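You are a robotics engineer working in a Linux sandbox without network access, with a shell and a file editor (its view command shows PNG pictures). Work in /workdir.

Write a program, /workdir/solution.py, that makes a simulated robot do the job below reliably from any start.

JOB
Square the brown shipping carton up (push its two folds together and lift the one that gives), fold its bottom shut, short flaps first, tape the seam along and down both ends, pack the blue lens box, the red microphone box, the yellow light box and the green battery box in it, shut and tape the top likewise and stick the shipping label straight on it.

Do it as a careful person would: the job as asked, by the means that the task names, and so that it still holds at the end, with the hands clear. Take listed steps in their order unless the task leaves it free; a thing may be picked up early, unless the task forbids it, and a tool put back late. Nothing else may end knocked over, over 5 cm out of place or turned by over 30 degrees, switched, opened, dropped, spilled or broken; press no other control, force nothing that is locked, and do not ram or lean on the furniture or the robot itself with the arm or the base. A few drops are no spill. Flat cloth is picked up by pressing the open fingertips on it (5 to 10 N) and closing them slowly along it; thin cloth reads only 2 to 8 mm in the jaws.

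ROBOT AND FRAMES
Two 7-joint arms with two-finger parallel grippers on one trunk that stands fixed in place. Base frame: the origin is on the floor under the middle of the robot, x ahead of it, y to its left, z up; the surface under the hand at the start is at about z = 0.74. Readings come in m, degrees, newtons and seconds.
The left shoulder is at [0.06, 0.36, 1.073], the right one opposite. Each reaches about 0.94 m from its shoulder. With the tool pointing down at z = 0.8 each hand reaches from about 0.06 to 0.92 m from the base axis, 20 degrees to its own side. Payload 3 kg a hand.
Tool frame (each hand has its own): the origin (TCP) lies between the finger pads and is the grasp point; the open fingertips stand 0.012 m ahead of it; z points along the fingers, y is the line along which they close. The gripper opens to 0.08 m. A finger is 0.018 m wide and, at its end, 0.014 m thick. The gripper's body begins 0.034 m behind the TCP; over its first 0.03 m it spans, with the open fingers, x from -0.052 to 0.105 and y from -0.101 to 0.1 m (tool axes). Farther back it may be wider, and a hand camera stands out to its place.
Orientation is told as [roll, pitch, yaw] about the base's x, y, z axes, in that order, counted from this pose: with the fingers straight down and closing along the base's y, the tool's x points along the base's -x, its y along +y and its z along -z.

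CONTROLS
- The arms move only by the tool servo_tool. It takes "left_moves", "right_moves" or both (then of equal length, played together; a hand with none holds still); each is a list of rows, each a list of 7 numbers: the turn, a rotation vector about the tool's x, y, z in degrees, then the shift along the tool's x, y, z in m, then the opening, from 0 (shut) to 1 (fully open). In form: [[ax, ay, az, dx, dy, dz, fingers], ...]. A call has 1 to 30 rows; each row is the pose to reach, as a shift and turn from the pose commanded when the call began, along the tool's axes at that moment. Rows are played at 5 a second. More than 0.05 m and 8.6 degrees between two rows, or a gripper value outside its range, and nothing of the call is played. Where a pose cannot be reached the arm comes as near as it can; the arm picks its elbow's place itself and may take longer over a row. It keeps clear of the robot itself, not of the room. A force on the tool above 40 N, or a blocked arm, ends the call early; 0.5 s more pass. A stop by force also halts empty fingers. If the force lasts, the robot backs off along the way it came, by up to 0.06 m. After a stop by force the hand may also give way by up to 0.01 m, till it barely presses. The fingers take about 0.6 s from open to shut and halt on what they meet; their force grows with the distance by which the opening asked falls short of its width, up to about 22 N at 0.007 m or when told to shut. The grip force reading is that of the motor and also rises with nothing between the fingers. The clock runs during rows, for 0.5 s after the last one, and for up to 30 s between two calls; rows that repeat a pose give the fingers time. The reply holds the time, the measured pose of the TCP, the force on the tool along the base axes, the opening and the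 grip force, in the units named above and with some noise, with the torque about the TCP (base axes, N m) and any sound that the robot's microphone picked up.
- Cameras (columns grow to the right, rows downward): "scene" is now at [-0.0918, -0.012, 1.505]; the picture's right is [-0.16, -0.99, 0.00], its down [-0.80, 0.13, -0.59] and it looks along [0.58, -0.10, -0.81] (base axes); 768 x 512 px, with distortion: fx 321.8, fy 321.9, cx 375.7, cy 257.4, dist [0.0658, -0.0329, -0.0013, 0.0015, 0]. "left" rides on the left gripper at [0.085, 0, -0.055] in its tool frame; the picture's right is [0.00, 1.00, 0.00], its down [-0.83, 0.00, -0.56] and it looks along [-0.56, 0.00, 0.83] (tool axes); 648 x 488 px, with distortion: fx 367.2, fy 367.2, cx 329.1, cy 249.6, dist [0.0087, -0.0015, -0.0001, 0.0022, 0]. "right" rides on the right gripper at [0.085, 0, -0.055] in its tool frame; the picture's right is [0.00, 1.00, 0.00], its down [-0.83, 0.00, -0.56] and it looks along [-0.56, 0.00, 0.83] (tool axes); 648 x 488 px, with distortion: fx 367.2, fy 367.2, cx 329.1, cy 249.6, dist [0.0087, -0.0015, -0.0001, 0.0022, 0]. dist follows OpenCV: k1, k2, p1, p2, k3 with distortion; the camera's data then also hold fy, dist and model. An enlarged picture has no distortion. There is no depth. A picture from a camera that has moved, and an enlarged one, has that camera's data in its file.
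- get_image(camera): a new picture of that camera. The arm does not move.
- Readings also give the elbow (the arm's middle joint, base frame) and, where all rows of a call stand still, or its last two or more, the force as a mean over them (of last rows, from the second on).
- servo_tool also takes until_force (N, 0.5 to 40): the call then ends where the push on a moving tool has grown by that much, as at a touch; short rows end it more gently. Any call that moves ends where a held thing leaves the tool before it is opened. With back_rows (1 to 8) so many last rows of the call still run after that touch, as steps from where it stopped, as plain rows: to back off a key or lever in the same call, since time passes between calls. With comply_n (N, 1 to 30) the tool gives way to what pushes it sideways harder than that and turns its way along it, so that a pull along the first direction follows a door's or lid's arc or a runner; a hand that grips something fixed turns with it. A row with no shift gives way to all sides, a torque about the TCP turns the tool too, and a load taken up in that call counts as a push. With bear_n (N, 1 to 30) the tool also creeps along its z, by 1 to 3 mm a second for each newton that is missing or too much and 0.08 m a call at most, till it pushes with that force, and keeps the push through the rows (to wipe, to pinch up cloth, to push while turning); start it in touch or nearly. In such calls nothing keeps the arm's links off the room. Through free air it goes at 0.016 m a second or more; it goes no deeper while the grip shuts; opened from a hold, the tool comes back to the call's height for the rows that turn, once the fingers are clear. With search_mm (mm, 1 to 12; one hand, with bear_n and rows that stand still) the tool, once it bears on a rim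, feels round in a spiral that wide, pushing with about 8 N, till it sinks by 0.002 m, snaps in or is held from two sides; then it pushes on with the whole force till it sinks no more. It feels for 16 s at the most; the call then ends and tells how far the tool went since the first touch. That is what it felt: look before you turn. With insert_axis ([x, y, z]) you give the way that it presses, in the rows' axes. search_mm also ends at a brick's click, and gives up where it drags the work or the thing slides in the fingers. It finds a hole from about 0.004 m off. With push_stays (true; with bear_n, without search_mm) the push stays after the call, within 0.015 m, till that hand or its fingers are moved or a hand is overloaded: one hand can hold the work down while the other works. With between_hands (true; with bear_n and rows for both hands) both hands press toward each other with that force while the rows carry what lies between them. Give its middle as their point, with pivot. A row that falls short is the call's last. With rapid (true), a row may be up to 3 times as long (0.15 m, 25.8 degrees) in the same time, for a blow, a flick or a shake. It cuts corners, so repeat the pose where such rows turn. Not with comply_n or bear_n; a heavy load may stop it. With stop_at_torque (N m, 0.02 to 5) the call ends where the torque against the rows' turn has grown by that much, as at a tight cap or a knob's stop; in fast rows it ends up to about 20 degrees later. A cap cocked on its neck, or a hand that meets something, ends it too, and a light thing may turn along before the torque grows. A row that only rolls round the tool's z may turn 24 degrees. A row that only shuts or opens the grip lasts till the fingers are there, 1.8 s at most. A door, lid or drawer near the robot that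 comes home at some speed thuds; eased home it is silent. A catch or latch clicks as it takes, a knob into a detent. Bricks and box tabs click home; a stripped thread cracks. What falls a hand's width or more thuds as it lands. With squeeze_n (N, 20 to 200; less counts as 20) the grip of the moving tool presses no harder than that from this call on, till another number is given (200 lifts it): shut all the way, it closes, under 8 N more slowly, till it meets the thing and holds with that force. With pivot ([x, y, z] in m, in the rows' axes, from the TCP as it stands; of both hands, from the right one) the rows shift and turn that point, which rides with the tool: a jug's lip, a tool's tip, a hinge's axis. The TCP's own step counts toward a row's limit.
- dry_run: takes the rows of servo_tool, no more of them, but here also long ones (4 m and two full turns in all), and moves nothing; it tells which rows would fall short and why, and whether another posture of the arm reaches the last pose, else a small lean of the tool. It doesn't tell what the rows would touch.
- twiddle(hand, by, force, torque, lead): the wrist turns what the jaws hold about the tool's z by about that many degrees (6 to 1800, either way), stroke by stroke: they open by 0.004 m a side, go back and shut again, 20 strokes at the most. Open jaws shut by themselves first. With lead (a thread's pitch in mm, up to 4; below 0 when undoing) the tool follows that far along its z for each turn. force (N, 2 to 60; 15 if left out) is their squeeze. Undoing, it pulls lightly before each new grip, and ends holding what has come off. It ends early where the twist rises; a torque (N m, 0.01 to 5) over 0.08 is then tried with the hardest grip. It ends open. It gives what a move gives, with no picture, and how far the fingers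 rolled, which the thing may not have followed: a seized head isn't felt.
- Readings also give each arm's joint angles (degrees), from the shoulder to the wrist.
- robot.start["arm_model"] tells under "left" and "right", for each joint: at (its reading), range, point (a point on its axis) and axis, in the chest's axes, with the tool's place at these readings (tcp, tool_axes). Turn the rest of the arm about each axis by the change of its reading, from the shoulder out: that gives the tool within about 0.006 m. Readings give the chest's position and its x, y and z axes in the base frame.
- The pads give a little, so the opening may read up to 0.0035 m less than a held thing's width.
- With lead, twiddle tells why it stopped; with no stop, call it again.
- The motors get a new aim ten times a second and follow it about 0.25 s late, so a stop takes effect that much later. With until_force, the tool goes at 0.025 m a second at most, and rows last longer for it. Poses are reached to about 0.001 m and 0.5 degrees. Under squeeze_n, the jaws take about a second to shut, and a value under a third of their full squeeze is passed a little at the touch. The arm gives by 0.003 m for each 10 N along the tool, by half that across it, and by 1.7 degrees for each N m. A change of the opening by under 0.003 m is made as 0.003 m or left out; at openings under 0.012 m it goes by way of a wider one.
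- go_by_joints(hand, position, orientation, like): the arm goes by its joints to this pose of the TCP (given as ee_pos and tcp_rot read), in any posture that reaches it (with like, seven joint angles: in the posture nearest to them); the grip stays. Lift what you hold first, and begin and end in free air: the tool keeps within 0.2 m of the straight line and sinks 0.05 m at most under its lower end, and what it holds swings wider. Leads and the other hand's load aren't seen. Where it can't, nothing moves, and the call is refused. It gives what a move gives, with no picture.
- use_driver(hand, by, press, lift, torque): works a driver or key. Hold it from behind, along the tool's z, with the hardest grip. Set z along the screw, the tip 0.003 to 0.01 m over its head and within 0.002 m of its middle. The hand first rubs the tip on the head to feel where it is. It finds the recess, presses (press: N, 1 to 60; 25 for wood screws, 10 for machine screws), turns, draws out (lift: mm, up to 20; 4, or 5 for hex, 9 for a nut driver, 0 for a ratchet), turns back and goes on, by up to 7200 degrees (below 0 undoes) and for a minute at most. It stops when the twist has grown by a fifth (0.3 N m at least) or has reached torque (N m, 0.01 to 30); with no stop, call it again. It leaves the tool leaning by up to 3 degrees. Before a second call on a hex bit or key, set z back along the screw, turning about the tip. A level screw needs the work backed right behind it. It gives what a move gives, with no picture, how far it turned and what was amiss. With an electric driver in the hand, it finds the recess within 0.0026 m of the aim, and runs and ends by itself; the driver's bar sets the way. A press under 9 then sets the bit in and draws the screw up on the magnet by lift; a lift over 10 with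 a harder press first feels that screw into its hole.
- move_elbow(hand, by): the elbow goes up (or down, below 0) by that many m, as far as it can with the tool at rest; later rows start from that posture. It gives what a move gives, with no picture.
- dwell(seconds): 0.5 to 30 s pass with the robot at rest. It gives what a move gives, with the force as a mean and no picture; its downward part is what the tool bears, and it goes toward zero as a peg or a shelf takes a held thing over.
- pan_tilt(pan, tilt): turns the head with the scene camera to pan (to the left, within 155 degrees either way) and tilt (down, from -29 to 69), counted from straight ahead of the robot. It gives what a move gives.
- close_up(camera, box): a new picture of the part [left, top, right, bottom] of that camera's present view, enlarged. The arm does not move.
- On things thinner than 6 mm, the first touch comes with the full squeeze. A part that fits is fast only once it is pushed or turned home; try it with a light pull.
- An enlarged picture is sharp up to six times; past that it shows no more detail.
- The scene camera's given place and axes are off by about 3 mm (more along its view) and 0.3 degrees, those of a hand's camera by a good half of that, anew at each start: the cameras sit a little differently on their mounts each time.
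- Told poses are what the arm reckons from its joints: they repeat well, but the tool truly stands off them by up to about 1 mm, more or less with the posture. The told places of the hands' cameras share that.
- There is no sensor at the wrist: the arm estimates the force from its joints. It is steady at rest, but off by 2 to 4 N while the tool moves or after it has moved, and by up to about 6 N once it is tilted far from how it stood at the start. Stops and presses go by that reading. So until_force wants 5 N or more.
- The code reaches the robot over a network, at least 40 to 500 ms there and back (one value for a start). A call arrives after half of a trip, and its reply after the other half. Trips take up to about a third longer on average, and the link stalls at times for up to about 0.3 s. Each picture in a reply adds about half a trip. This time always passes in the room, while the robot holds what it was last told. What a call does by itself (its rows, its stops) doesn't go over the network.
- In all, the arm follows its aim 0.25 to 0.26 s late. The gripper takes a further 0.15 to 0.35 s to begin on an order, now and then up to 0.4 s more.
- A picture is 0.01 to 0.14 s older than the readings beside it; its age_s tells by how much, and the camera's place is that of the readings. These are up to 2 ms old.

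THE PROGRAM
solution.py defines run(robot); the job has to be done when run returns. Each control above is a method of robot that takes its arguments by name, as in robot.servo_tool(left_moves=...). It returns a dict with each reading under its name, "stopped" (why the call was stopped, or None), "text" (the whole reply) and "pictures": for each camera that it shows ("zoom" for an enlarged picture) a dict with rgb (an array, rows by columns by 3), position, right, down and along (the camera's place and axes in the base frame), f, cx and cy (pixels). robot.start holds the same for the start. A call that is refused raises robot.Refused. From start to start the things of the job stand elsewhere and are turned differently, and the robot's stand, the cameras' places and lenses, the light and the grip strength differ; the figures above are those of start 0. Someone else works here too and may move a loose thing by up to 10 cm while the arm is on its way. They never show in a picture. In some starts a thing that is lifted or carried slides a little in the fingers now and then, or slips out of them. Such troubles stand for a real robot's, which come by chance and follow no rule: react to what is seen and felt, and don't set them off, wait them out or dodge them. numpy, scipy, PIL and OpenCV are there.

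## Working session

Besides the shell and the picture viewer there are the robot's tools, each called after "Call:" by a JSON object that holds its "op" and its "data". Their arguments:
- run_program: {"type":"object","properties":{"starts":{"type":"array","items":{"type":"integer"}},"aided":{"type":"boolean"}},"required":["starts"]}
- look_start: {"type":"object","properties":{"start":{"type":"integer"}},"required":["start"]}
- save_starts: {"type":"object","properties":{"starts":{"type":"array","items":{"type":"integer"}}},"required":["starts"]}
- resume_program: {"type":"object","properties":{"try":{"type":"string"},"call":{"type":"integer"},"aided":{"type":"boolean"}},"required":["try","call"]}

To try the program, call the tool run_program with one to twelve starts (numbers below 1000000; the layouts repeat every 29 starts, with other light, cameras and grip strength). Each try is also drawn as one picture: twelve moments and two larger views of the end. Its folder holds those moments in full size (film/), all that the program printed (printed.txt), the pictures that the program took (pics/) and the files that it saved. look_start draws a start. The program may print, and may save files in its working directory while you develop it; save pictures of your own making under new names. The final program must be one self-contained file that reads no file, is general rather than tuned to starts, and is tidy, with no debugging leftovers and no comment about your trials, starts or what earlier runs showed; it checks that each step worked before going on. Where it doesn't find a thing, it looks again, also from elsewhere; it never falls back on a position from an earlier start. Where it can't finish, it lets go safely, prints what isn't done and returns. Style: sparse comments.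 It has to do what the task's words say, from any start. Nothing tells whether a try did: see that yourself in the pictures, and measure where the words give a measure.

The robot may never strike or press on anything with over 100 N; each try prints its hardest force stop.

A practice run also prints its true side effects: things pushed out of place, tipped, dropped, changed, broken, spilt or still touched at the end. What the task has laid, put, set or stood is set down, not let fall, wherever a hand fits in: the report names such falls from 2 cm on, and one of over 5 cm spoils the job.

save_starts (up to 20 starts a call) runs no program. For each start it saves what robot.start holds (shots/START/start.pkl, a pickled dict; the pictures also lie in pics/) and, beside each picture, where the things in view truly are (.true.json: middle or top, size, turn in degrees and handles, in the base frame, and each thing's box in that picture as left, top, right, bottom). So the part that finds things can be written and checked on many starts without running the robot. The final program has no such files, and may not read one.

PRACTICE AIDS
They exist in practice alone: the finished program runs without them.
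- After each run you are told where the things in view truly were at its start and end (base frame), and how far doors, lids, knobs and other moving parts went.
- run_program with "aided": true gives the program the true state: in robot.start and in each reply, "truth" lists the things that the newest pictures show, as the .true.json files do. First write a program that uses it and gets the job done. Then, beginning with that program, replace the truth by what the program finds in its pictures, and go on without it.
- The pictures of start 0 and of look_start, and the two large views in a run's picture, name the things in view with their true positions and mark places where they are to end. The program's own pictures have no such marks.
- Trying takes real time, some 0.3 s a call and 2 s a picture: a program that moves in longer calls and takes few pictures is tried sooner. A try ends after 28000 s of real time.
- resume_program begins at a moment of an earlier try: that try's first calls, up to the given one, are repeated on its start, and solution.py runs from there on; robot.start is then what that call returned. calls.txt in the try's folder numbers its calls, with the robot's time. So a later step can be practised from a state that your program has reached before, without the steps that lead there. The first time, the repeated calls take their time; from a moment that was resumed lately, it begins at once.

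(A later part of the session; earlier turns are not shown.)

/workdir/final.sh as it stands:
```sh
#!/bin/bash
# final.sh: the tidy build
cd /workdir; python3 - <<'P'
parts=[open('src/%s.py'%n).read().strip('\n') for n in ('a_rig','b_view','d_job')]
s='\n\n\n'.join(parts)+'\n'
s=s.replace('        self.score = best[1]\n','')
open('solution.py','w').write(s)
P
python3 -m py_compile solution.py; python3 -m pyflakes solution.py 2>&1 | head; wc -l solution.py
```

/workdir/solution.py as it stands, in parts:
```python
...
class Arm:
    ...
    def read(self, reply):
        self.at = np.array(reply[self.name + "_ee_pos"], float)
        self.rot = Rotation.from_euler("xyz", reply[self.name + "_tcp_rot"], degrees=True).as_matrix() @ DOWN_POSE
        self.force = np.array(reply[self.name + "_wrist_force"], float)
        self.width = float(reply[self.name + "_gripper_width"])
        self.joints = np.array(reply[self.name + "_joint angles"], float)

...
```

View /tmp/a.png

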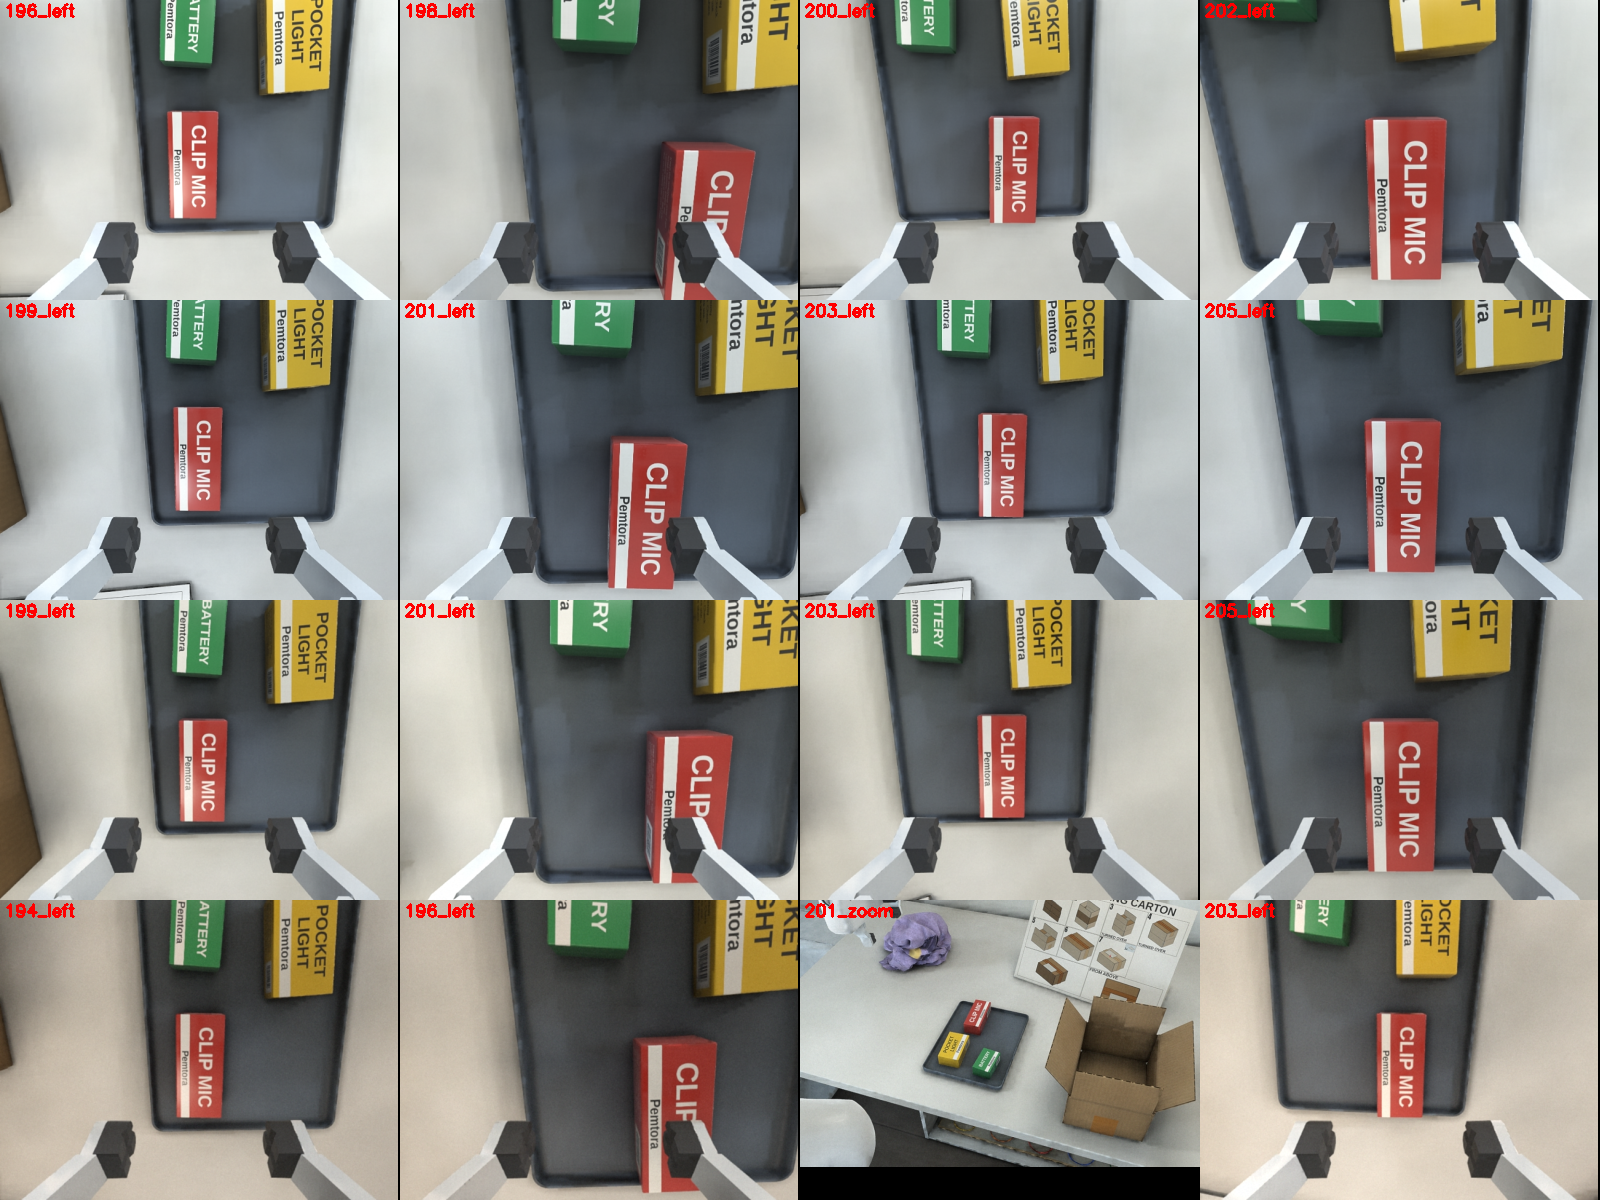

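```bash
cd /workdir && ./final.sh; sed -n 1,30p solution.py; grep -n "#" solution.py; grep -n "open(\|print(\|truth\|pickle\|json\|imwrite\|score" solution.py; awk '{ if (length($0)>m) m=length($0) } END {print "max line", m}' solution.py; python3 - <<'E'
import ast,collections
src=open('/workdir/solution.py').read(); t=ast.parse(src)
names=collections.Counter(n.id for n in ast.walk(t) if isinstance(n,ast.Name) and isinstance(n.ctx,ast.Load)); names.update(n.attr for n in ast.walk(t) if isinstance(n,ast.Attribute))
defs=[n.name for n in ast.walk(t) if isinstance(n,(ast.FunctionDef,ast.ClassDef))]+[x.id for n in t.body if isinstance(n,ast.Assign) for tt in n.targets for x in ast.walk(tt) if isinstance(x,ast.Name)]+[a.asname or a.name for n in t.body if isinstance(n,(ast.Import,ast.ImportFrom)) for a in n.names]
print('unused',[d for d in defs if not names[d]])
E
```

```text
python3.13: No module named pyflakes
1265 solution.py
"""Set up, tape, pack, tape and label a shipping carton with two arms."""
import math
from contextlib import contextmanager, suppress
from dataclasses import dataclass, replace
from functools import partial
from itertools import product

import cv2
import numpy as np
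from scipy.ndimage import map_coordinates
from scipy.optimize import least_squares
from scipy.spatial.transform import Rotation

UP = np.array([0.0, 0.0, 1.0])
DOWN_POSE = np.diag([-1.0, 1.0, -1.0])
TIP = 0.012
TOUCH = 10
HEAD = np.array([-0.09, 0.0, 1.5])

TABLE = 0.74
LENGTH, WIDTH, WALL, FLAP, CARD = 0.22, 0.16, 0.101, 0.08, 0.004
HIGH_RIM = TABLE + FLAP + WALL + 0.001  # upside down, standing on its top flaps
LOW_RIM = TABLE + WALL + CARD / 2
GUN_HEIGHT, GUN_HANDLE = 0.779, 0.022
GUN_ROLLER = (0.171, -0.0318)  # ahead of and beside the grasp point
LABEL_SIZE, LABEL_HEIGHT, LABEL_END = (0.114, 0.076), 0.825, 0.038
TRAY_FLOOR = 0.744


class Failed(Exception):
22:HIGH_RIM = TABLE + FLAP + WALL + 0.001  # upside down, standing on its top flaps
25:GUN_ROLLER = (0.171, -0.0318)  # ahead of and beside the grasp point
154:# The hand fits only along the carton's middle, so the first box is tipped toward one end
155:# and the last two are laid on the second.
329:# Hue, its tolerance (degrees) and strength, in the plane of log(red/green) and log(green/blue).
331:# Where the dark pad of an open finger meets its light shell, in the axes of the hand's camera.
665:    # Looking
746:    # Squaring up
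842:    # Folding
927:    # Carrying
977:    # Taping
1034:        self.gun_place = self.gun_place or self.gun  # It goes back here, even if it slips out and lands elsewhere.
1096:        # The handle gives in the jaws, so the roller bears on this wall only while it is pushed in and a little down.
1112:        # The roller keeps wide of the edge, where it would wedge.
1123:    # Packing
1166:    # Labelling
1263:            print("Stopped: %s. Not done: %s." % (trouble, ", ".join(name for name, _ in steps[i:])))
1265:    print("The carton is packed, taped and labelled.")
max line 157
unused ['run', '__init__', '__init__', '__init__', '__init__']
```

Call:
{"op": "run_program", "data": {"starts": [325,326,327,328,329,330,331,332,333,334,335,336]}}

```text
start 325: the program ran to its end; ended at 716 s after 323 calls; force stops 0; side effects: none; picture: runs/087_start325/film.png
truly, at the start (base frame, m): brown shipping carton middle [0.408, -0.006, 0.742], turned -92.0 degrees; blue lens box middle [0.547, 0.285, 0.766], turned -89.0 degrees; brown shipping carton inside top [0.364, -0.004, 0.823], turned -92.0 degrees; red microphone box middle [0.517, 0.198, 0.76], turned -5.0 degrees; yellow light box middle [0.414, 0.293, 0.759], turned 0.0 degrees; green battery box middle [0.393, 0.204, 0.758], turned -8.0 degrees; shipping label middle [0.5, -0.498, 0.825], turned -93.0 degrees; shallow goods tray middle [0.467, 0.247, 0.747], turned -93.0 degrees; brown shipping carton back top flap middle [0.494, -0.169, 0.751], turned to 0.0 degrees (shut 90.0, open 0.0); carton leaflet middle [0.836, 0.024, 0.873], turned -88.0 degrees; red tape gun middle [0.446, -0.371, 0.779], turned -3.0 degrees; brown shipping carton front top flap middle [0.5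, -0.009, 0.742], turned to 0.0 degrees (shut 90.0, open 0.0); brown shipping carton back wall middle [0.402, -0.165, 0.751], turned to 178.0 degrees (shut 90.0, open 0.0); brown shipping carton left top flap middle [0.497, 0.021, 0.748], turned to 0.0 degrees (shut 90.0, open 0.0); lilac t-shirt middle [0.768, 0.558, 0.784], its own corners (two of the hem, then the upper outer ends) [[0.862, 0.566, 0.743], [0.757, 0.539, 0.742], [0.849, 0.687, 0.752], [0.837, 0.498, 0.741]], the middle of its top edge [0.658, 0.59, 0.744], 12% lying open; brown shipping carton left wall middle [0.409, 0.024, 0.748], turned to 2.0 degrees (shut 90.0, open 0.0)
truly, at the end (base frame, m): brown shipping carton middle [0.506, 0.104, 0.792], turned 0.0 degrees; blue lens box middle [0.435, 0.035, 0.769], turned 178.0 degrees; brown shipping carton inside top [0.505, 0.023, 0.748], turned 0.0 degrees; red microphone box middle [0.512, 0.022, 0.759], turned -89.0 degrees; yellow light box middle [0.51, 0.053, 0.79], turned -89.0 degrees; green battery box middle [0.509, -0.017, 0.789], turned 1.0 degrees; shipping label middle [0.482, -0.018, 0.845], turned -90.0 degrees; brown shipping carton back top flap middle [0.508, -0.019, 0.843], turned to 90.1 degrees (shut 90.0, open 0.0); brown shipping carton front top flap middle [0.506, 0.064, 0.843], turned to 90.2 degrees (shut 90.0, open 0.0); brown shipping carton back wall middle [0.508, -0.059, 0.792], turned to 91.2 degrees (shut 90.0, open 0.0); brown shipping carton right top flap middle [0.578, 0.022, 0.839], turned to 89.9 degrees (shut 90.0, open 0.0); brown shipping carton left top flap middle [0.436, 0.024, 0.839], turned to 89.9 degrees (shut 90.0, open 0.0); shallow goods tray middle [0.467, 0.247, 0.747], turned -93.0 degrees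; brown shipping carton right wall middle [0.619, 0.022, 0.792], turned to 88.8 degrees (shut 90.0, open 0.0); brown shipping carton back bottom flap middle [0.508, -0.019, 0.742], turned to 90.0 degrees (shut 90.0, open 0.0); red tape gun middle [0.449, -0.37, 0.779], turned -3.0 degrees
truly, parts that move: brown shipping carton back top flap turns from 90 (shut) to 0 (open) degrees: 0 at the start, -82.8 to 90.3 on the way, 90.1 at the end; brown shipping carton front top flap turns from 90 (shut) to 0 (open) degrees: 0 at the start, -83.4 to 90.3 on the way, 90.2 at the end; brown shipping carton back wall turns from 90 (shut) to 0 (open) degrees: 178 at the start, 45 to 178 on the way, 91.2 at the end; brown shipping carton left top flap turns from 90 (shut) to 0 (open) degrees: 0 at the start, 0 to 111.4 on the way, 89.9 at the end; brown shipping carton left wall turns from 90 (shut) to 0 (open) degrees: 2 at the start, 2 to 135 on the way, 88.8 at the end; brown shipping carton right top flap turns from 90 (shut) to 0 (open) degrees: -0 at the start, -0 to 111.4 on the way, 89.9 at the end; brown shipping carton right wall turns from 90 (shut) to 0 (open) degrees: 2 at the start, 2 to 135 on the way, 88.8 at the end; brown shipping carton left bottom flap turns from 90 (shut) to 0 (open) degrees: 0 at the start, 0 to 172 on the way, 89.7 at the end
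The carton is packed, taped and labelled.

start 326: the program ran to its end; ended at 631 s after 324 calls; force stops 0; side effects: none; picture: runs/087_start326/film.png
truly, at the start (base frame, m): brown shipping carton middle [0.457, 0.182, 0.742], turned -81.0 degrees; blue lens box middle [0.558, 0.487, 0.766], turned -86.0 degrees; brown shipping carton inside top [0.413, 0.175, 0.823], turned -81.0 degrees; red microphone box middle [0.532, 0.399, 0.76], turned -2.0 degrees; yellow light box middle [0.425, 0.489, 0.759], turned 3.0 degrees; green battery box middle [0.408, 0.399, 0.758], turned -5.0 degrees; shipping label middle [0.55, -0.297, 0.825], turned -90.0 degrees; carton leaflet middle [0.79, 0.056, 0.873], turned -89.0 degrees; brown shipping carton back top flap middle [0.572, 0.038, 0.751], turned to 0.0 degrees (shut 90.0, open 0.0); shallow goods tray middle [0.48, 0.445, 0.747], turned -90.0 degrees; red tape gun middle [0.49, -0.173, 0.779], turned 0.0 degrees; brown shipping carton back wall middle [0.481, 0.024, 0.751], turned to 178.0 degrees (shut 90.0, open 0.0); brown shipping carton left bottom flap middle [0.366, 0.198, 0.748], turned to 0.0 degrees (shut 90.0, open 0.0); brown shipping carton left wall middle [0.453, 0.212, 0.748], turned to 2.0 degrees (shut 90.0, open 0.0); brown shipping carton front top flap middle [0.547, 0.196, 0.742], turned to 0.0 degrees (shut 90.0, open 0.0); brown shipping carton front bottom flap middle [0.367, 0.168, 0.742], turned to 0.0 degrees (shut 90.0, open 0.0)
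truly, at the end (base frame, m): brown shipping carton middle [0.475, 0.156, 0.792], turned 0.0 degrees; blue lens box middle [0.404, 0.087, 0.769], turned 178.0 degrees; brown shipping carton inside top [0.475, 0.074, 0.748], turned 0.0 degrees; red microphone box middle [0.482, 0.072, 0.759], turned -90.0 degrees; yellow light box middle [0.48, 0.105, 0.79], turned -90.0 degrees; green battery box middle [0.478, 0.036, 0.789], turned 0.0 degrees; shipping label middle [0.451, 0.033, 0.845], turned -90.0 degrees; brown shipping carton back top flap middle [0.478, 0.033, 0.843], turned to 90.1 degrees (shut 90.0, open 0.0); brown shipping carton front top flap middle [0.475, 0.115, 0.843], turned to 90.2 degrees (shut 90.0, open 0.0); red tape gun middle [0.493, -0.17, 0.779], turned -1.0 degrees; brown shipping carton back wall middle [0.478, -0.008, 0.792], turned to 91.3 degrees (shut 90.0, open 0.0); brown shipping carton right top flap middle [0.548, 0.073, 0.839], turned to 89.9 degrees (shut 90.0, open 0.0); brown shipping carton left top flap middle [0.405, 0.075, 0.839], turned to 89.9 degrees (shut 90.0, open 0.0); packing tool board middle [0.49, -0.235, 0.745], turned -90.0 degrees; label feeder middle [0.576, -0.297, 0.787], turned -90.0 degrees; brown shipping carton right wall middle [0.588, 0.073, 0.792], turned to 88.7 degrees (shut 90.0, open 0.0)
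truly, parts that move: brown shipping carton back top flap turns from 90 (shut) to 0 (open) degrees: 0 at the start, -82.6 to 90.3 on the way, 90.1 at the end; brown shipping carton back wall turns from 90 (shut) to 0 (open) degrees: 178 at the start, 45 to 178 on the way, 91.3 at the end; brown shipping carton left bottom flap turns from 90 (shut) to 0 (open) degrees: 0 at the start, 0 to 172 on the way, 89.7 at the end; brown shipping carton left wall turns from 90 (shut) to 0 (open) degrees: 2 at the start, 2 to 135 on the way, 88.7 at the end; brown shipping carton front top flap turns from 90 (shut) to 0 (open) degrees: 0 at the start, -83.6 to 90.3 on the way, 90.2 at the end; brown shipping carton front bottom flap turns from 90 (shut) to 0 (open) degrees: 0 at the start, 0 to 90.4 on the way, 90 at the end; brown shipping carton left top flap turns from 90 (shut) to 0 (open) degrees: 0 at the start, 0 to 112.9 on the way, 89.9 at the end; brown shipping carton right wall turns from 90 (shut) to 0 (open) degrees: 2 at the start, 2 to 135 on the way, 88.7 at the end
The carton is packed, taped and labelled.

start 327: the program ran to its end; ended at 780 s after 333 calls; force stops 0; side effects: none; picture: runs/087_start327/film.png
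truly, at the start (base frame, m): brown shipping carton middle [0.442, 0.211, 0.742], turned -87.0 degrees; blue lens box middle [0.519, 0.481, 0.766], turned -86.0 degrees; brown shipping carton inside top [0.398, 0.208, 0.823], turned -87.0 degrees; red microphone box middle [0.493, 0.393, 0.76], turned -2.0 degrees; yellow light box middle [0.386, 0.482, 0.759], turned 3.0 degrees; green battery box middle [0.369, 0.392, 0.758], turned -5.0 degrees; shipping label middle [0.516, -0.303, 0.825], turned -90.0 degrees; brown shipping carton back wall middle [0.45, 0.051, 0.751], turned to 178.0 degrees (shut 90.0, open 0.0); brown shipping carton back bottom flap middle [0.358, 0.047, 0.751], turned to 0.0 degrees (shut 90.0, open 0.0); brown shipping carton back top flap middle [0.541, 0.055, 0.751], turned to 0.0 degrees (shut 90.0, open 0.0); shallow goods tray middle [0.441, 0.439, 0.747], turned -90.0 degrees; brown shipping carton front bottom flap middle [0.351, 0.206, 0.742], turned to 0.0 degrees (shut 90.0, open 0.0); brown shipping carton left wall middle [0.441, 0.241, 0.748], turned to 2.0 degrees (shut 90.0, open 0.0); brown shipping carton left bottom flap middle [0.353, 0.237, 0.748], turned to 0.0 degrees (shut 90.0, open 0.0); red tape gun middle [0.454, -0.179, 0.779], turned 0.0 degrees; brown shipping carton front top flap middle [0.533, 0.215, 0.742], turned to 0.0 degrees (shut 90.0, open 0.0)
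truly, at the end (base frame, m): brown shipping carton middle [0.479, 0.148, 0.792], turned -1.0 degrees; blue lens box middle [0.407, 0.078, 0.769], turned 177.0 degrees; brown shipping carton inside top [0.478, 0.066, 0.748], turned -1.0 degrees; red microphone box middle [0.485, 0.066, 0.759], turned -90.0 degrees; yellow light box middle [0.483, 0.097, 0.79], turned -90.0 degrees; green battery box middle [0.481, 0.029, 0.789], turned 1.0 degrees; shipping label middle [0.454, 0.027, 0.845], turned -90.0 degrees; brown shipping carton front top flap middle [0.479, 0.107, 0.843], turned to 90.1 degrees (shut 90.0, open 0.0); brown shipping carton back top flap middle [0.481, 0.025, 0.843], turned to 90.0 degrees (shut 90.0, open 0.0); red tape gun middle [0.459, -0.179, 0.779], turned 0.0 degrees; brown shipping carton back wall middle [0.48, -0.016, 0.792], turned to 91.1 degrees (shut 90.0, open 0.0); brown shipping carton right top flap middle [0.551, 0.065, 0.839], turned to 89.8 degrees (shut 90.0, open 0.0); brown shipping carton left top flap middle [0.409, 0.068, 0.839], turned to 89.8 degrees (shut 90.0, open 0.0); label feeder middle [0.542, -0.303, 0.787], turned -90.0 degrees; packing tool board middle [0.456, -0.242, 0.745], turned -90.0 degrees; brown shipping carton right wall middle [0.592, 0.065, 0.792], turned to 88.9 degrees (shut 90.0, open 0.0)
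truly, parts that move: brown shipping carton back wall turns from 90 (shut) to 0 (open) degrees: 178 at the start, 45 to 178 on the way, 91.1 at the end; brown shipping carton back bottom flap turns from 90 (shut) to 0 (open) degrees: 0 at the start, 0 to 90.4 on the way, 90 at the end; brown shipping carton back top flap turns from 90 (shut) to 0 (open) degrees: 0 at the start, -83.1 to 90.3 on the way, 90 at the end; brown shipping carton front bottom flap turns from 90 (shut) to 0 (open) degrees: 0 at the start, 0 to 90.4 on the way, 90 at the end; brown shipping carton left wall turns from 90 (shut) to 0 (open) degrees: 2 at the start, 2 to 135 on the way, 88.9 at the end; brown shipping carton left bottom flap turns from 90 (shut) to 0 (open) degrees: 0 at the start, 0 to 172 on the way, 89.7 at the end; brown shipping carton front top flap turns from 90 (shut) to 0 (open) degrees: 0 at the start, -83.7 to 90.2 on the way, 90.1 at the end; brown shipping carton left top flap turns from 90 (shut) to 0 (open) degrees: 0 at the start, 0 to 111.4 on the way, 89.8 at the end
The carton is packed, taped and labelled.

start 328: the program ran to its end; ended at 649 s after 330 calls; force stops 0; side effects: none; picture: runs/087_start328/film.png
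truly, at the start (base frame, m): brown shipping carton middle [0.566, 0.099, 0.742], turned -81.0 degrees; blue lens box middle [0.643, 0.376, 0.766], turned -90.0 degrees; brown shipping carton inside top [0.522, 0.092, 0.823], turned -81.0 degrees; red microphone box middle [0.611, 0.289, 0.76], turned -6.0 degrees; yellow light box middle [0.51, 0.386, 0.759], turned -1.0 degrees; green battery box middle [0.487, 0.297, 0.758], turned -9.0 degrees; shipping label middle [0.584, -0.406, 0.825], turned -94.0 degrees; brown shipping carton back bottom flap middle [0.499, -0.073, 0.751], turned to 0.0 degrees (shut 90.0, open 0.0); brown shipping carton back wall middle [0.59, -0.059, 0.751], turned to 178.0 degrees (shut 90.0, open 0.0); brown shipping carton front bottom flap middle [0.475, 0.085, 0.742], turned to 0.0 degrees (shut 90.0, open 0.0); red tape gun middle [0.532, -0.278, 0.779], turned -4.0 degrees; brown shipping carton left bottom flap middle [0.475, 0.116, 0.748], turned to 0.0 degrees (shut 90.0, open 0.0); brown shipping carton back top flap middle [0.68, -0.046, 0.751], turned to 0.0 degrees (shut 90.0, open 0.0); shallow goods tray middle [0.562, 0.339, 0.747], turned -94.0 degrees; brown shipping carton left wall middle [0.561, 0.129, 0.748], turned to 2.0 degrees (shut 90.0, open 0.0); brown shipping carton front top flap middle [0.656, 0.112, 0.742], turned to 0.0 degrees (shut 90.0, open 0.0)
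truly, at the end (base frame, m): brown shipping carton middle [0.547, 0.12, 0.792], turned 0.0 degrees; blue lens box middle [0.475, 0.05, 0.769], turned 177.0 degrees; brown shipping carton inside top [0.546, 0.039, 0.748], turned 0.0 degrees; red microphone box middle [0.553, 0.037, 0.759], turned -89.0 degrees; yellow light box middle [0.551, 0.068, 0.79], turned -89.0 degrees; green battery box middle [0.549, 0.001, 0.789], turned 0.0 degrees; shipping label middle [0.525, 0.0, 0.845], turned -90.0 degrees; brown shipping carton back top flap middle [0.549, -0.003, 0.843], turned to 90.1 degrees (shut 90.0, open 0.0); brown shipping carton front top flap middle [0.546, 0.08, 0.843], turned to 90.1 degrees (shut 90.0, open 0.0); brown shipping carton back wall middle [0.549, -0.043, 0.792], turned to 91.2 degrees (shut 90.0, open 0.0); brown shipping carton right top flap middle [0.619, 0.038, 0.839], turned to 89.8 degrees (shut 90.0, open 0.0); brown shipping carton left top flap middle [0.477, 0.039, 0.839], turned to 89.8 degrees (shut 90.0, open 0.0); red tape gun middle [0.535, -0.28, 0.779], turned -3.0 degrees; shallow goods tray middle [0.562, 0.339, 0.747], turned -94.0 degrees; brown shipping carton right wall middle [0.66, 0.038, 0.792], turned to 88.8 degrees (shut 90.0, open 0.0); brown shipping carton front bottom flap middle [0.546, 0.08, 0.742], turned to 90.0 degrees (shut 90.0, open 0.0)
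truly, parts that move: brown shipping carton back bottom flap turns from 90 (shut) to 0 (open) degrees: 0 at the start, 0 to 90.3 on the way, 90 at the end; brown shipping carton back wall turns from 90 (shut) to 0 (open) degrees: 178 at the start, 45 to 178 on the way, 91.2 at the end; brown shipping carton front bottom flap turns from 90 (shut) to 0 (open) degrees: 0 at the start, 0 to 90.4 on the way, 90 at the end; brown shipping carton left bottom flap turns from 90 (shut) to 0 (open) degrees: 0 at the start, 0 to 172 on the way, 89.7 at the end; brown shipping carton back top flap turns from 90 (shut) to 0 (open) degrees: 0 at the start, -82.8 to 90.3 on the way, 90.1 at the end; brown shipping carton left wall turns from 90 (shut) to 0 (open) degrees: 2 at the start, 2 to 135 on the way, 88.8 at the end; brown shipping carton front top flap turns from 90 (shut) to 0 (open) degrees: 0 at the start, -83.4 to 90.3 on the way, 90.1 at the end; brown shipping carton left top flap turns from 90 (shut) to 0 (open) degrees: 0 at the start, 0 to 112.1 on the way, 89.8 at the end
The carton is packed, taped and labelled.

start 329: the program ran to its end; ended at 684 s after 328 calls; force stops 0; side effects: none; picture: runs/087_start329/film.png
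truly, at the start (base frame, m): brown shipping carton middle [0.466, 0.022, 0.742], turned -113.0 degrees; blue lens box middle [0.519, 0.322, 0.766], turned -86.0 degrees; brown shipping carton inside top [0.425, 0.04, 0.823], turned -113.0 degrees; red microphone box middle [0.493, 0.234, 0.76], turned -2.0 degrees; yellow light box middle [0.386, 0.324, 0.759], turned 3.0 degrees; green battery box middle [0.369, 0.234, 0.758], turned -5.0 degrees; shipping label middle [0.512, -0.462, 0.825], turned -90.0 degrees; brown shipping carton back top flap middle [0.486, -0.161, 0.751], turned to 0.0 degrees (shut 90.0, open 0.0); brown shipping carton back wall middle [0.402, -0.124, 0.751], turned to 178.0 degrees (shut 90.0, open 0.0); shallow goods tray middle [0.441, 0.28, 0.747], turned -90.0 degrees; brown shipping carton front top flap middle [0.549, -0.014, 0.742], turned to 0.0 degrees (shut 90.0, open 0.0); brown shipping carton left top flap middle [0.558, 0.015, 0.748], turned to 0.0 degrees (shut 90.0, open 0.0); brown shipping carton left wall middle [0.478, 0.05, 0.748], turned to 2.0 degrees (shut 90.0, open 0.0); red tape gun middle [0.451, -0.338, 0.779], turned 0.0 degrees; brown shipping carton back bottom flap middle [0.318, -0.088, 0.751], turned to 0.0 degrees (shut 90.0, open 0.0); brown shipping carton left bottom flap middle [0.397, 0.085, 0.748], turned to 0.0 degrees (shut 90.0, open 0.0)
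truly, at the end (base frame, m): brown shipping carton middle [0.498, 0.139, 0.792], turned 0.0 degrees; blue lens box middle [0.427, 0.069, 0.769], turned 178.0 degrees; brown shipping carton inside top [0.498, 0.058, 0.748], turned 0.0 degrees; red microphone box middle [0.505, 0.057, 0.759], turned -89.0 degrees; yellow light box middle [0.502, 0.089, 0.79], turned -89.0 degrees; green battery box middle [0.502, 0.019, 0.789], turned 1.0 degrees; shipping label middle [0.473, 0.016, 0.845], turned -89.0 degrees; brown shipping carton front top flap middle [0.498, 0.099, 0.843], turned to 90.1 degrees (shut 90.0, open 0.0); brown shipping carton back top flap middle [0.501, 0.016, 0.843], turned to 90.1 degrees (shut 90.0, open 0.0); brown shipping carton back wall middle [0.502, -0.024, 0.792], turned to 91.3 degrees (shut 90.0, open 0.0); brown shipping carton right top flap middle [0.571, 0.057, 0.839], turned to 89.8 degrees (shut 90.0, open 0.0); brown shipping carton left top flap middle [0.428, 0.058, 0.839], turned to 89.8 degrees (shut 90.0, open 0.0); shallow goods tray middle [0.441, 0.28, 0.747], turned -90.0 degrees; brown shipping carton right wall middle [0.611, 0.058, 0.792], turned to 88.7 degrees (shut 90.0, open 0.0); red tape gun middle [0.454, -0.338, 0.779], turned 0.0 degrees; brown shipping carton left wall middle [0.388, 0.057, 0.792], turned to 88.7 degrees (shut 90.0, open 0.0)
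truly, parts that move: brown shipping carton back top flap turns from 90 (shut) to 0 (open) degrees: 0 at the start, -83.6 to 90.3 on the way, 90.1 at the end; brown shipping carton back wall turns from 90 (shut) to 0 (open) degrees: 178 at the start, 45 to 178 on the way, 91.3 at the end; brown shipping carton front top flap turns from 90 (shut) to 0 (open) degrees: 0 at the start, -83.6 to 90.3 on the way, 90.1 at the end; brown shipping carton left top flap turns from 90 (shut) to 0 (open) degrees: 0 at the start, 0 to 112.2 on the way, 89.8 at the end; brown shipping carton left wall turns from 90 (shut) to 0 (open) degrees: 2 at the start, 2 to 135 on the way, 88.7 at the end; brown shipping carton back bottom flap turns from 90 (shut) to 0 (open) degrees: 0 at the start, 0 to 90.4 on the way, 90 at the end; brown shipping carton left bottom flap turns from 90 (shut) to 0 (open) degrees: 0 at the start, 0 to 172 on the way, 89.7 at the end; brown shipping carton right top flap turns from 90 (shut) to 0 (open) degrees: -0 at the start, -0 to 111.4 on the way, 89.8 at the end
The carton is packed, taped and labelled.

start 330: the program ran to its end; ended at 657 s after 327 calls; force stops 0; side effects: none; picture: runs/087_start330/film.png
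truly, at the start (base frame, m): brown shipping carton middle [0.458, 0.138, 0.742], turned -101.0 degrees; blue lens box middle [0.566, 0.414, 0.766], turned -87.0 degrees; brown shipping carton inside top [0.414, 0.146, 0.823], turned -101.0 degrees; red microphone box middle [0.539, 0.326, 0.76], turned -3.0 degrees; yellow light box middle [0.433, 0.418, 0.759], turned 2.0 degrees; green battery box middle [0.415, 0.328, 0.758], turned -6.0 degrees; shipping label middle [0.548, -0.37, 0.825], turned -91.0 degrees; brown shipping carton back wall middle [0.428, -0.019, 0.751], turned to 178.0 degrees (shut 90.0, open 0.0); shallow goods tray middle [0.487, 0.373, 0.747], turned -91.0 degrees; brown shipping carton back bottom flap middle [0.338, -0.002, 0.751], turned to 0.0 degrees (shut 90.0, open 0.0); brown shipping carton left bottom flap middle [0.378, 0.184, 0.748], turned to 0.0 degrees (shut 90.0, open 0.0); brown shipping carton back top flap middle [0.518, -0.036, 0.751], turned to 0.0 degrees (shut 90.0, open 0.0); brown shipping carton left wall middle [0.464, 0.168, 0.748], turned to 2.0 degrees (shut 90.0, open 0.0); brown shipping carton front bottom flap middle [0.368, 0.155, 0.742], turned to 0.0 degrees (shut 90.0, open 0.0); red tape gun middle [0.489, -0.245, 0.779], turned -1.0 degrees; brown shipping carton left top flap middle [0.55, 0.151, 0.748], turned to 0.0 degrees (shut 90.0, open 0.0)
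truly, at the end (base frame, m): brown shipping carton middle [0.535, 0.127, 0.792], turned 0.0 degrees; blue lens box middle [0.464, 0.056, 0.769], turned 178.0 degrees; brown shipping carton inside top [0.535, 0.045, 0.748], turned 0.0 degrees; red microphone box middle [0.541, 0.045, 0.759], turned -88.0 degrees; yellow light box middle [0.538, 0.076, 0.79], turned -88.0 degrees; green battery box middle [0.538, 0.007, 0.789], turned 2.0 degrees; shipping label middle [0.512, 0.003, 0.845], turned -91.0 degrees; brown shipping carton front top flap middle [0.535, 0.086, 0.843], turned to 90.2 degrees (shut 90.0, open 0.0); brown shipping carton back top flap middle [0.538, 0.004, 0.843], turned to 90.1 degrees (shut 90.0, open 0.0); brown shipping carton back wall middle [0.538, -0.037, 0.792], turned to 91.2 degrees (shut 90.0, open 0.0); red tape gun middle [0.492, -0.244, 0.779], turned 0.0 degrees; brown shipping carton right top flap middle [0.608, 0.044, 0.839], turned to 89.9 degrees (shut 90.0, open 0.0); brown shipping carton left top flap middle [0.466, 0.046, 0.839], turned to 89.9 degrees (shut 90.0, open 0.0); brown shipping carton right wall middle [0.649, 0.045, 0.792], turned to 88.8 degrees (shut 90.0, open 0.0); shallow goods tray middle [0.487, 0.373, 0.747], turned -91.0 degrees; brown shipping carton front bottom flap middle [0.535, 0.086, 0.742], turned to 90.0 degrees (shut 90.0, open 0.0)
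truly, parts that move: brown shipping carton back wall turns from 90 (shut) to 0 (open) degrees: 178 at the start, 45 to 178 on the way, 91.2 at the end; brown shipping carton back bottom flap turns from 90 (shut) to 0 (open) degrees: 0 at the start, 0 to 90.4 on the way, 90 at the end; brown shipping carton left bottom flap turns from 90 (shut) to 0 (open) degrees: 0 at the start, 0 to 172 on the way, 89.7 at the end; brown shipping carton back top flap turns from 90 (shut) to 0 (open) degrees: 0 at the start, -83.5 to 90.3 on the way, 90.1 at the end; brown shipping carton left wall turns from 90 (shut) to 0 (open) degrees: 2 at the start, 2 to 135 on the way, 88.8 at the end; brown shipping carton front bottom flap turns from 90 (shut) to 0 (open) degrees: 0 at the start, 0 to 90.4 on the way, 90 at the end; brown shipping carton left top flap turns from 90 (shut) to 0 (open) degrees: 0 at the start, 0 to 112.8 on the way, 89.9 at the end; brown shipping carton front top flap turns from 90 (shut) to 0 (open) degrees: 0 at the start, -83.7 to 90.3 on the way, 90.2 at the end
The carton is packed, taped and labelled.

start 331: the program ran to its end; ended at 675 s after 328 calls; force stops 0; side effects: none; picture: runs/087_start331/film.png
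truly, at the start (base frame, m): brown shipping carton middle [0.502, 0.12, 0.742], turned -91.0 degrees; blue lens box middle [0.609, 0.436, 0.766], turned -86.0 degrees; brown shipping carton inside top [0.458, 0.121, 0.823], turned -91.0 degrees; red microphone box middle [0.582, 0.348, 0.76], turned -2.0 degrees; yellow light box middle [0.476, 0.439, 0.759], turned 3.0 degrees; green battery box middle [0.458, 0.349, 0.758], turned -5.0 degrees; shipping label middle [0.594, -0.348, 0.825], turned -90.0 degrees; shallow goods tray middle [0.531, 0.395, 0.747], turned -90.0 degrees; brown shipping carton back bottom flap middle [0.408, -0.038, 0.751], turned to 0.0 degrees (shut 90.0, open 0.0); brown shipping carton back wall middle [0.499, -0.04, 0.751], turned to 178.0 degrees (shut 90.0, open 0.0); brown shipping carton back top flap middle [0.591, -0.042, 0.751], turned to 0.0 degrees (shut 90.0, open 0.0); brown shipping carton front bottom flap middle [0.411, 0.122, 0.742], turned to 0.0 degrees (shut 90.0, open 0.0); red tape gun middle [0.535, -0.223, 0.779], turned 0.0 degrees; brown shipping carton left bottom flap middle [0.416, 0.152, 0.748], turned to 0.0 degrees (shut 90.0, open 0.0); brown shipping carton left wall middle [0.503, 0.15, 0.748], turned to 2.0 degrees (shut 90.0, open 0.0); brown shipping carton front top flap middle [0.594, 0.118, 0.742], turned to 0.0 degrees (shut 90.0, open 0.0)
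truly, at the end (base frame, m): brown shipping carton middle [0.525, 0.129, 0.792], turned 0.0 degrees; blue lens box middle [0.454, 0.06, 0.769], turned 177.0 degrees; brown shipping carton inside top [0.525, 0.047, 0.748], turned 0.0 degrees; red microphone box middle [0.531, 0.046, 0.759], turned -89.0 degrees; yellow light box middle [0.529, 0.078, 0.79], turned -90.0 degrees; green battery box middle [0.527, 0.009, 0.789], turned 1.0 degrees; shipping label middle [0.502, 0.008, 0.845], turned -90.0 degrees; brown shipping carton back top flap middle [0.528, 0.006, 0.843], turned to 90.1 degrees (shut 90.0, open 0.0); brown shipping carton front top flap middle [0.525, 0.088, 0.843], turned to 90.2 degrees (shut 90.0, open 0.0); brown shipping carton back wall middle [0.528, -0.035, 0.792], turned to 91.3 degrees (shut 90.0, open 0.0); red tape gun middle [0.538, -0.222, 0.779], turned 0.0 degrees; brown shipping carton right top flap middle [0.598, 0.046, 0.839], turned to 89.9 degrees (shut 90.0, open 0.0); brown shipping carton left top flap middle [0.456, 0.048, 0.839], turned to 89.9 degrees (shut 90.0, open 0.0); packing tool board middle [0.536, -0.285, 0.745], turned -90.0 degrees; brown shipping carton right wall middle [0.639, 0.047, 0.792], turned to 88.7 degrees (shut 90.0, open 0.0); brown shipping carton back bottom flap middle [0.528, 0.006, 0.742], turned to 90.0 degrees (shut 90.0, open 0.0)
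truly, parts that move: brown shipping carton back bottom flap turns from 90 (shut) to 0 (open) degrees: 0 at the start, 0 to 90.4 on the way, 90 at the end; brown shipping carton back wall turns from 90 (shut) to 0 (open) degrees: 178 at the start, 45 to 178 on the way, 91.3 at the end; brown shipping carton back top flap turns from 90 (shut) to 0 (open) degrees: 0 at the start, -83.4 to 90.3 on the way, 90.1 at the end; brown shipping carton front bottom flap turns from 90 (shut) to 0 (open) degrees: 0 at the start, 0 to 90.4 on the way, 90 at the end; brown shipping carton left bottom flap turns from 90 (shut) to 0 (open) degrees: 0 at the start, 0 to 172 on the way, 89.7 at the end; brown shipping carton left wall turns from 90 (shut) to 0 (open) degrees: 2 at the start, 2 to 135 on the way, 88.7 at the end; brown shipping carton front top flap turns from 90 (shut) to 0 (open) degrees: 0 at the start, -83.7 to 90.3 on the way, 90.2 at the end; brown shipping carton right wall turns from 90 (shut) to 0 (open) degrees: 2 at the start, 2 to 135 on the way, 88.7 at the end
The carton is packed, taped and labelled.

start 332: the program ran to its end; ended at 703 s after 322 calls; force stops 0; side effects: none; picture: runs/087_start332/film.png
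truly, at the start (base frame, m): brown shipping carton middle [0.639, 0.053, 0.742], turned -81.0 degrees; blue lens box middle [0.716, 0.364, 0.766], turned -86.0 degrees; brown shipping carton inside top [0.595, 0.047, 0.823], turned -81.0 degrees; red microphone box middle [0.689, 0.276, 0.76], turned -2.0 degrees; yellow light box middle [0.583, 0.367, 0.759], turned 3.0 degrees; green battery box middle [0.565, 0.277, 0.758], turned -5.0 degrees; shipping label middle [0.702, -0.42, 0.825], turned -90.0 degrees; brown shipping carton back bottom flap middle [0.573, -0.118, 0.751], turned to 0.0 degrees (shut 90.0, open 0.0); brown shipping carton back wall middle [0.663, -0.105, 0.751], turned to 178.0 degrees (shut 90.0, open 0.0); brown shipping carton front bottom flap middle [0.549, 0.04, 0.742], turned to 0.0 degrees (shut 90.0, open 0.0); shallow goods tray middle [0.638, 0.323, 0.747], turned -90.0 degrees; red tape gun middle [0.642, -0.295, 0.779], turned 0.0 degrees; brown shipping carton left bottom flap middle [0.548, 0.07, 0.748], turned to 0.0 degrees (shut 90.0, open 0.0); brown shipping carton back top flap middle [0.753, -0.091, 0.751], turned to 0.0 degrees (shut 90.0, open 0.0); brown shipping carton left wall middle [0.635, 0.083, 0.748], turned to 2.0 degrees (shut 90.0, open 0.0); brown shipping carton front top flap middle [0.73, 0.067, 0.742], turned to 0.0 degrees (shut 90.0, open 0.0)
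truly, at the end (base frame, m): brown shipping carton middle [0.548, 0.121, 0.792], turned 0.0 degrees; blue lens box middle [0.475, 0.051, 0.769], turned -3.0 degrees; brown shipping carton inside top [0.548, 0.039, 0.748], turned 0.0 degrees; red microphone box middle [0.554, 0.039, 0.759], turned 91.0 degrees; yellow light box middle [0.552, 0.068, 0.79], turned -89.0 degrees; green battery box middle [0.551, 0.0, 0.789], turned 1.0 degrees; shipping label middle [0.523, 0.0, 0.845], turned -90.0 degrees; brown shipping carton back top flap middle [0.551, -0.002, 0.843], turned to 90.1 degrees (shut 90.0, open 0.0); brown shipping carton front top flap middle [0.548, 0.08, 0.843], turned to 90.2 degrees (shut 90.0, open 0.0); brown shipping carton back wall middle [0.55, -0.043, 0.792], turned to 91.2 degrees (shut 90.0, open 0.0); brown shipping carton right top flap middle [0.62, 0.038, 0.839], turned to 89.9 degrees (shut 90.0, open 0.0); brown shipping carton left top flap middle [0.478, 0.04, 0.839], turned to 89.9 degrees (shut 90.0, open 0.0); red tape gun middle [0.645, -0.298, 0.779], turned 0.0 degrees; shallow goods tray middle [0.638, 0.323, 0.747], turned -90.0 degrees; brown shipping carton right wall middle [0.661, 0.038, 0.792], turned to 88.8 degrees (shut 90.0, open 0.0); brown shipping carton back bottom flap middle [0.551, -0.002, 0.742], turned to 90.0 degrees (shut 90.0, open 0.0)
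truly, parts that move: brown shipping carton back bottom flap turns from 90 (shut) to 0 (open) degrees: 0 at the start, 0 to 90.4 on the way, 90 at the end; brown shipping carton back wall turns from 90 (shut) to 0 (open) degrees: 178 at the start, 45 to 178 on the way, 91.2 at the end; brown shipping carton front bottom flap turns from 90 (shut) to 0 (open) degrees: 0 at the start, 0 to 90.4 on the way, 90 at the end; brown shipping carton left bottom flap turns from 90 (shut) to 0 (open) degrees: 0 at the start, 0 to 172 on the way, 89.7 at the end; brown shipping carton back top flap turns from 90 (shut) to 0 (open) degrees: 0 at the start, -83.6 to 90.3 on the way, 90.1 at the end; brown shipping carton left wall turns from 90 (shut) to 0 (open) degrees: 2 at the start, 2 to 135 on the way, 88.8 at the end; brown shipping carton front top flap turns from 90 (shut) to 0 (open) degrees: 0 at the start, -83.6 to 90.3 on the way, 90.2 at the end; brown shipping carton left top flap turns from 90 (shut) to 0 (open) degrees: 0 at the start, 0 to 111.1 on the way, 89.9 at the end
The carton is packed, taped and labelled.

start 333: the program ran to its end; ended at 397 s after 250 calls; force stops 0; side effects: none; picture: runs/087_start333/film.png
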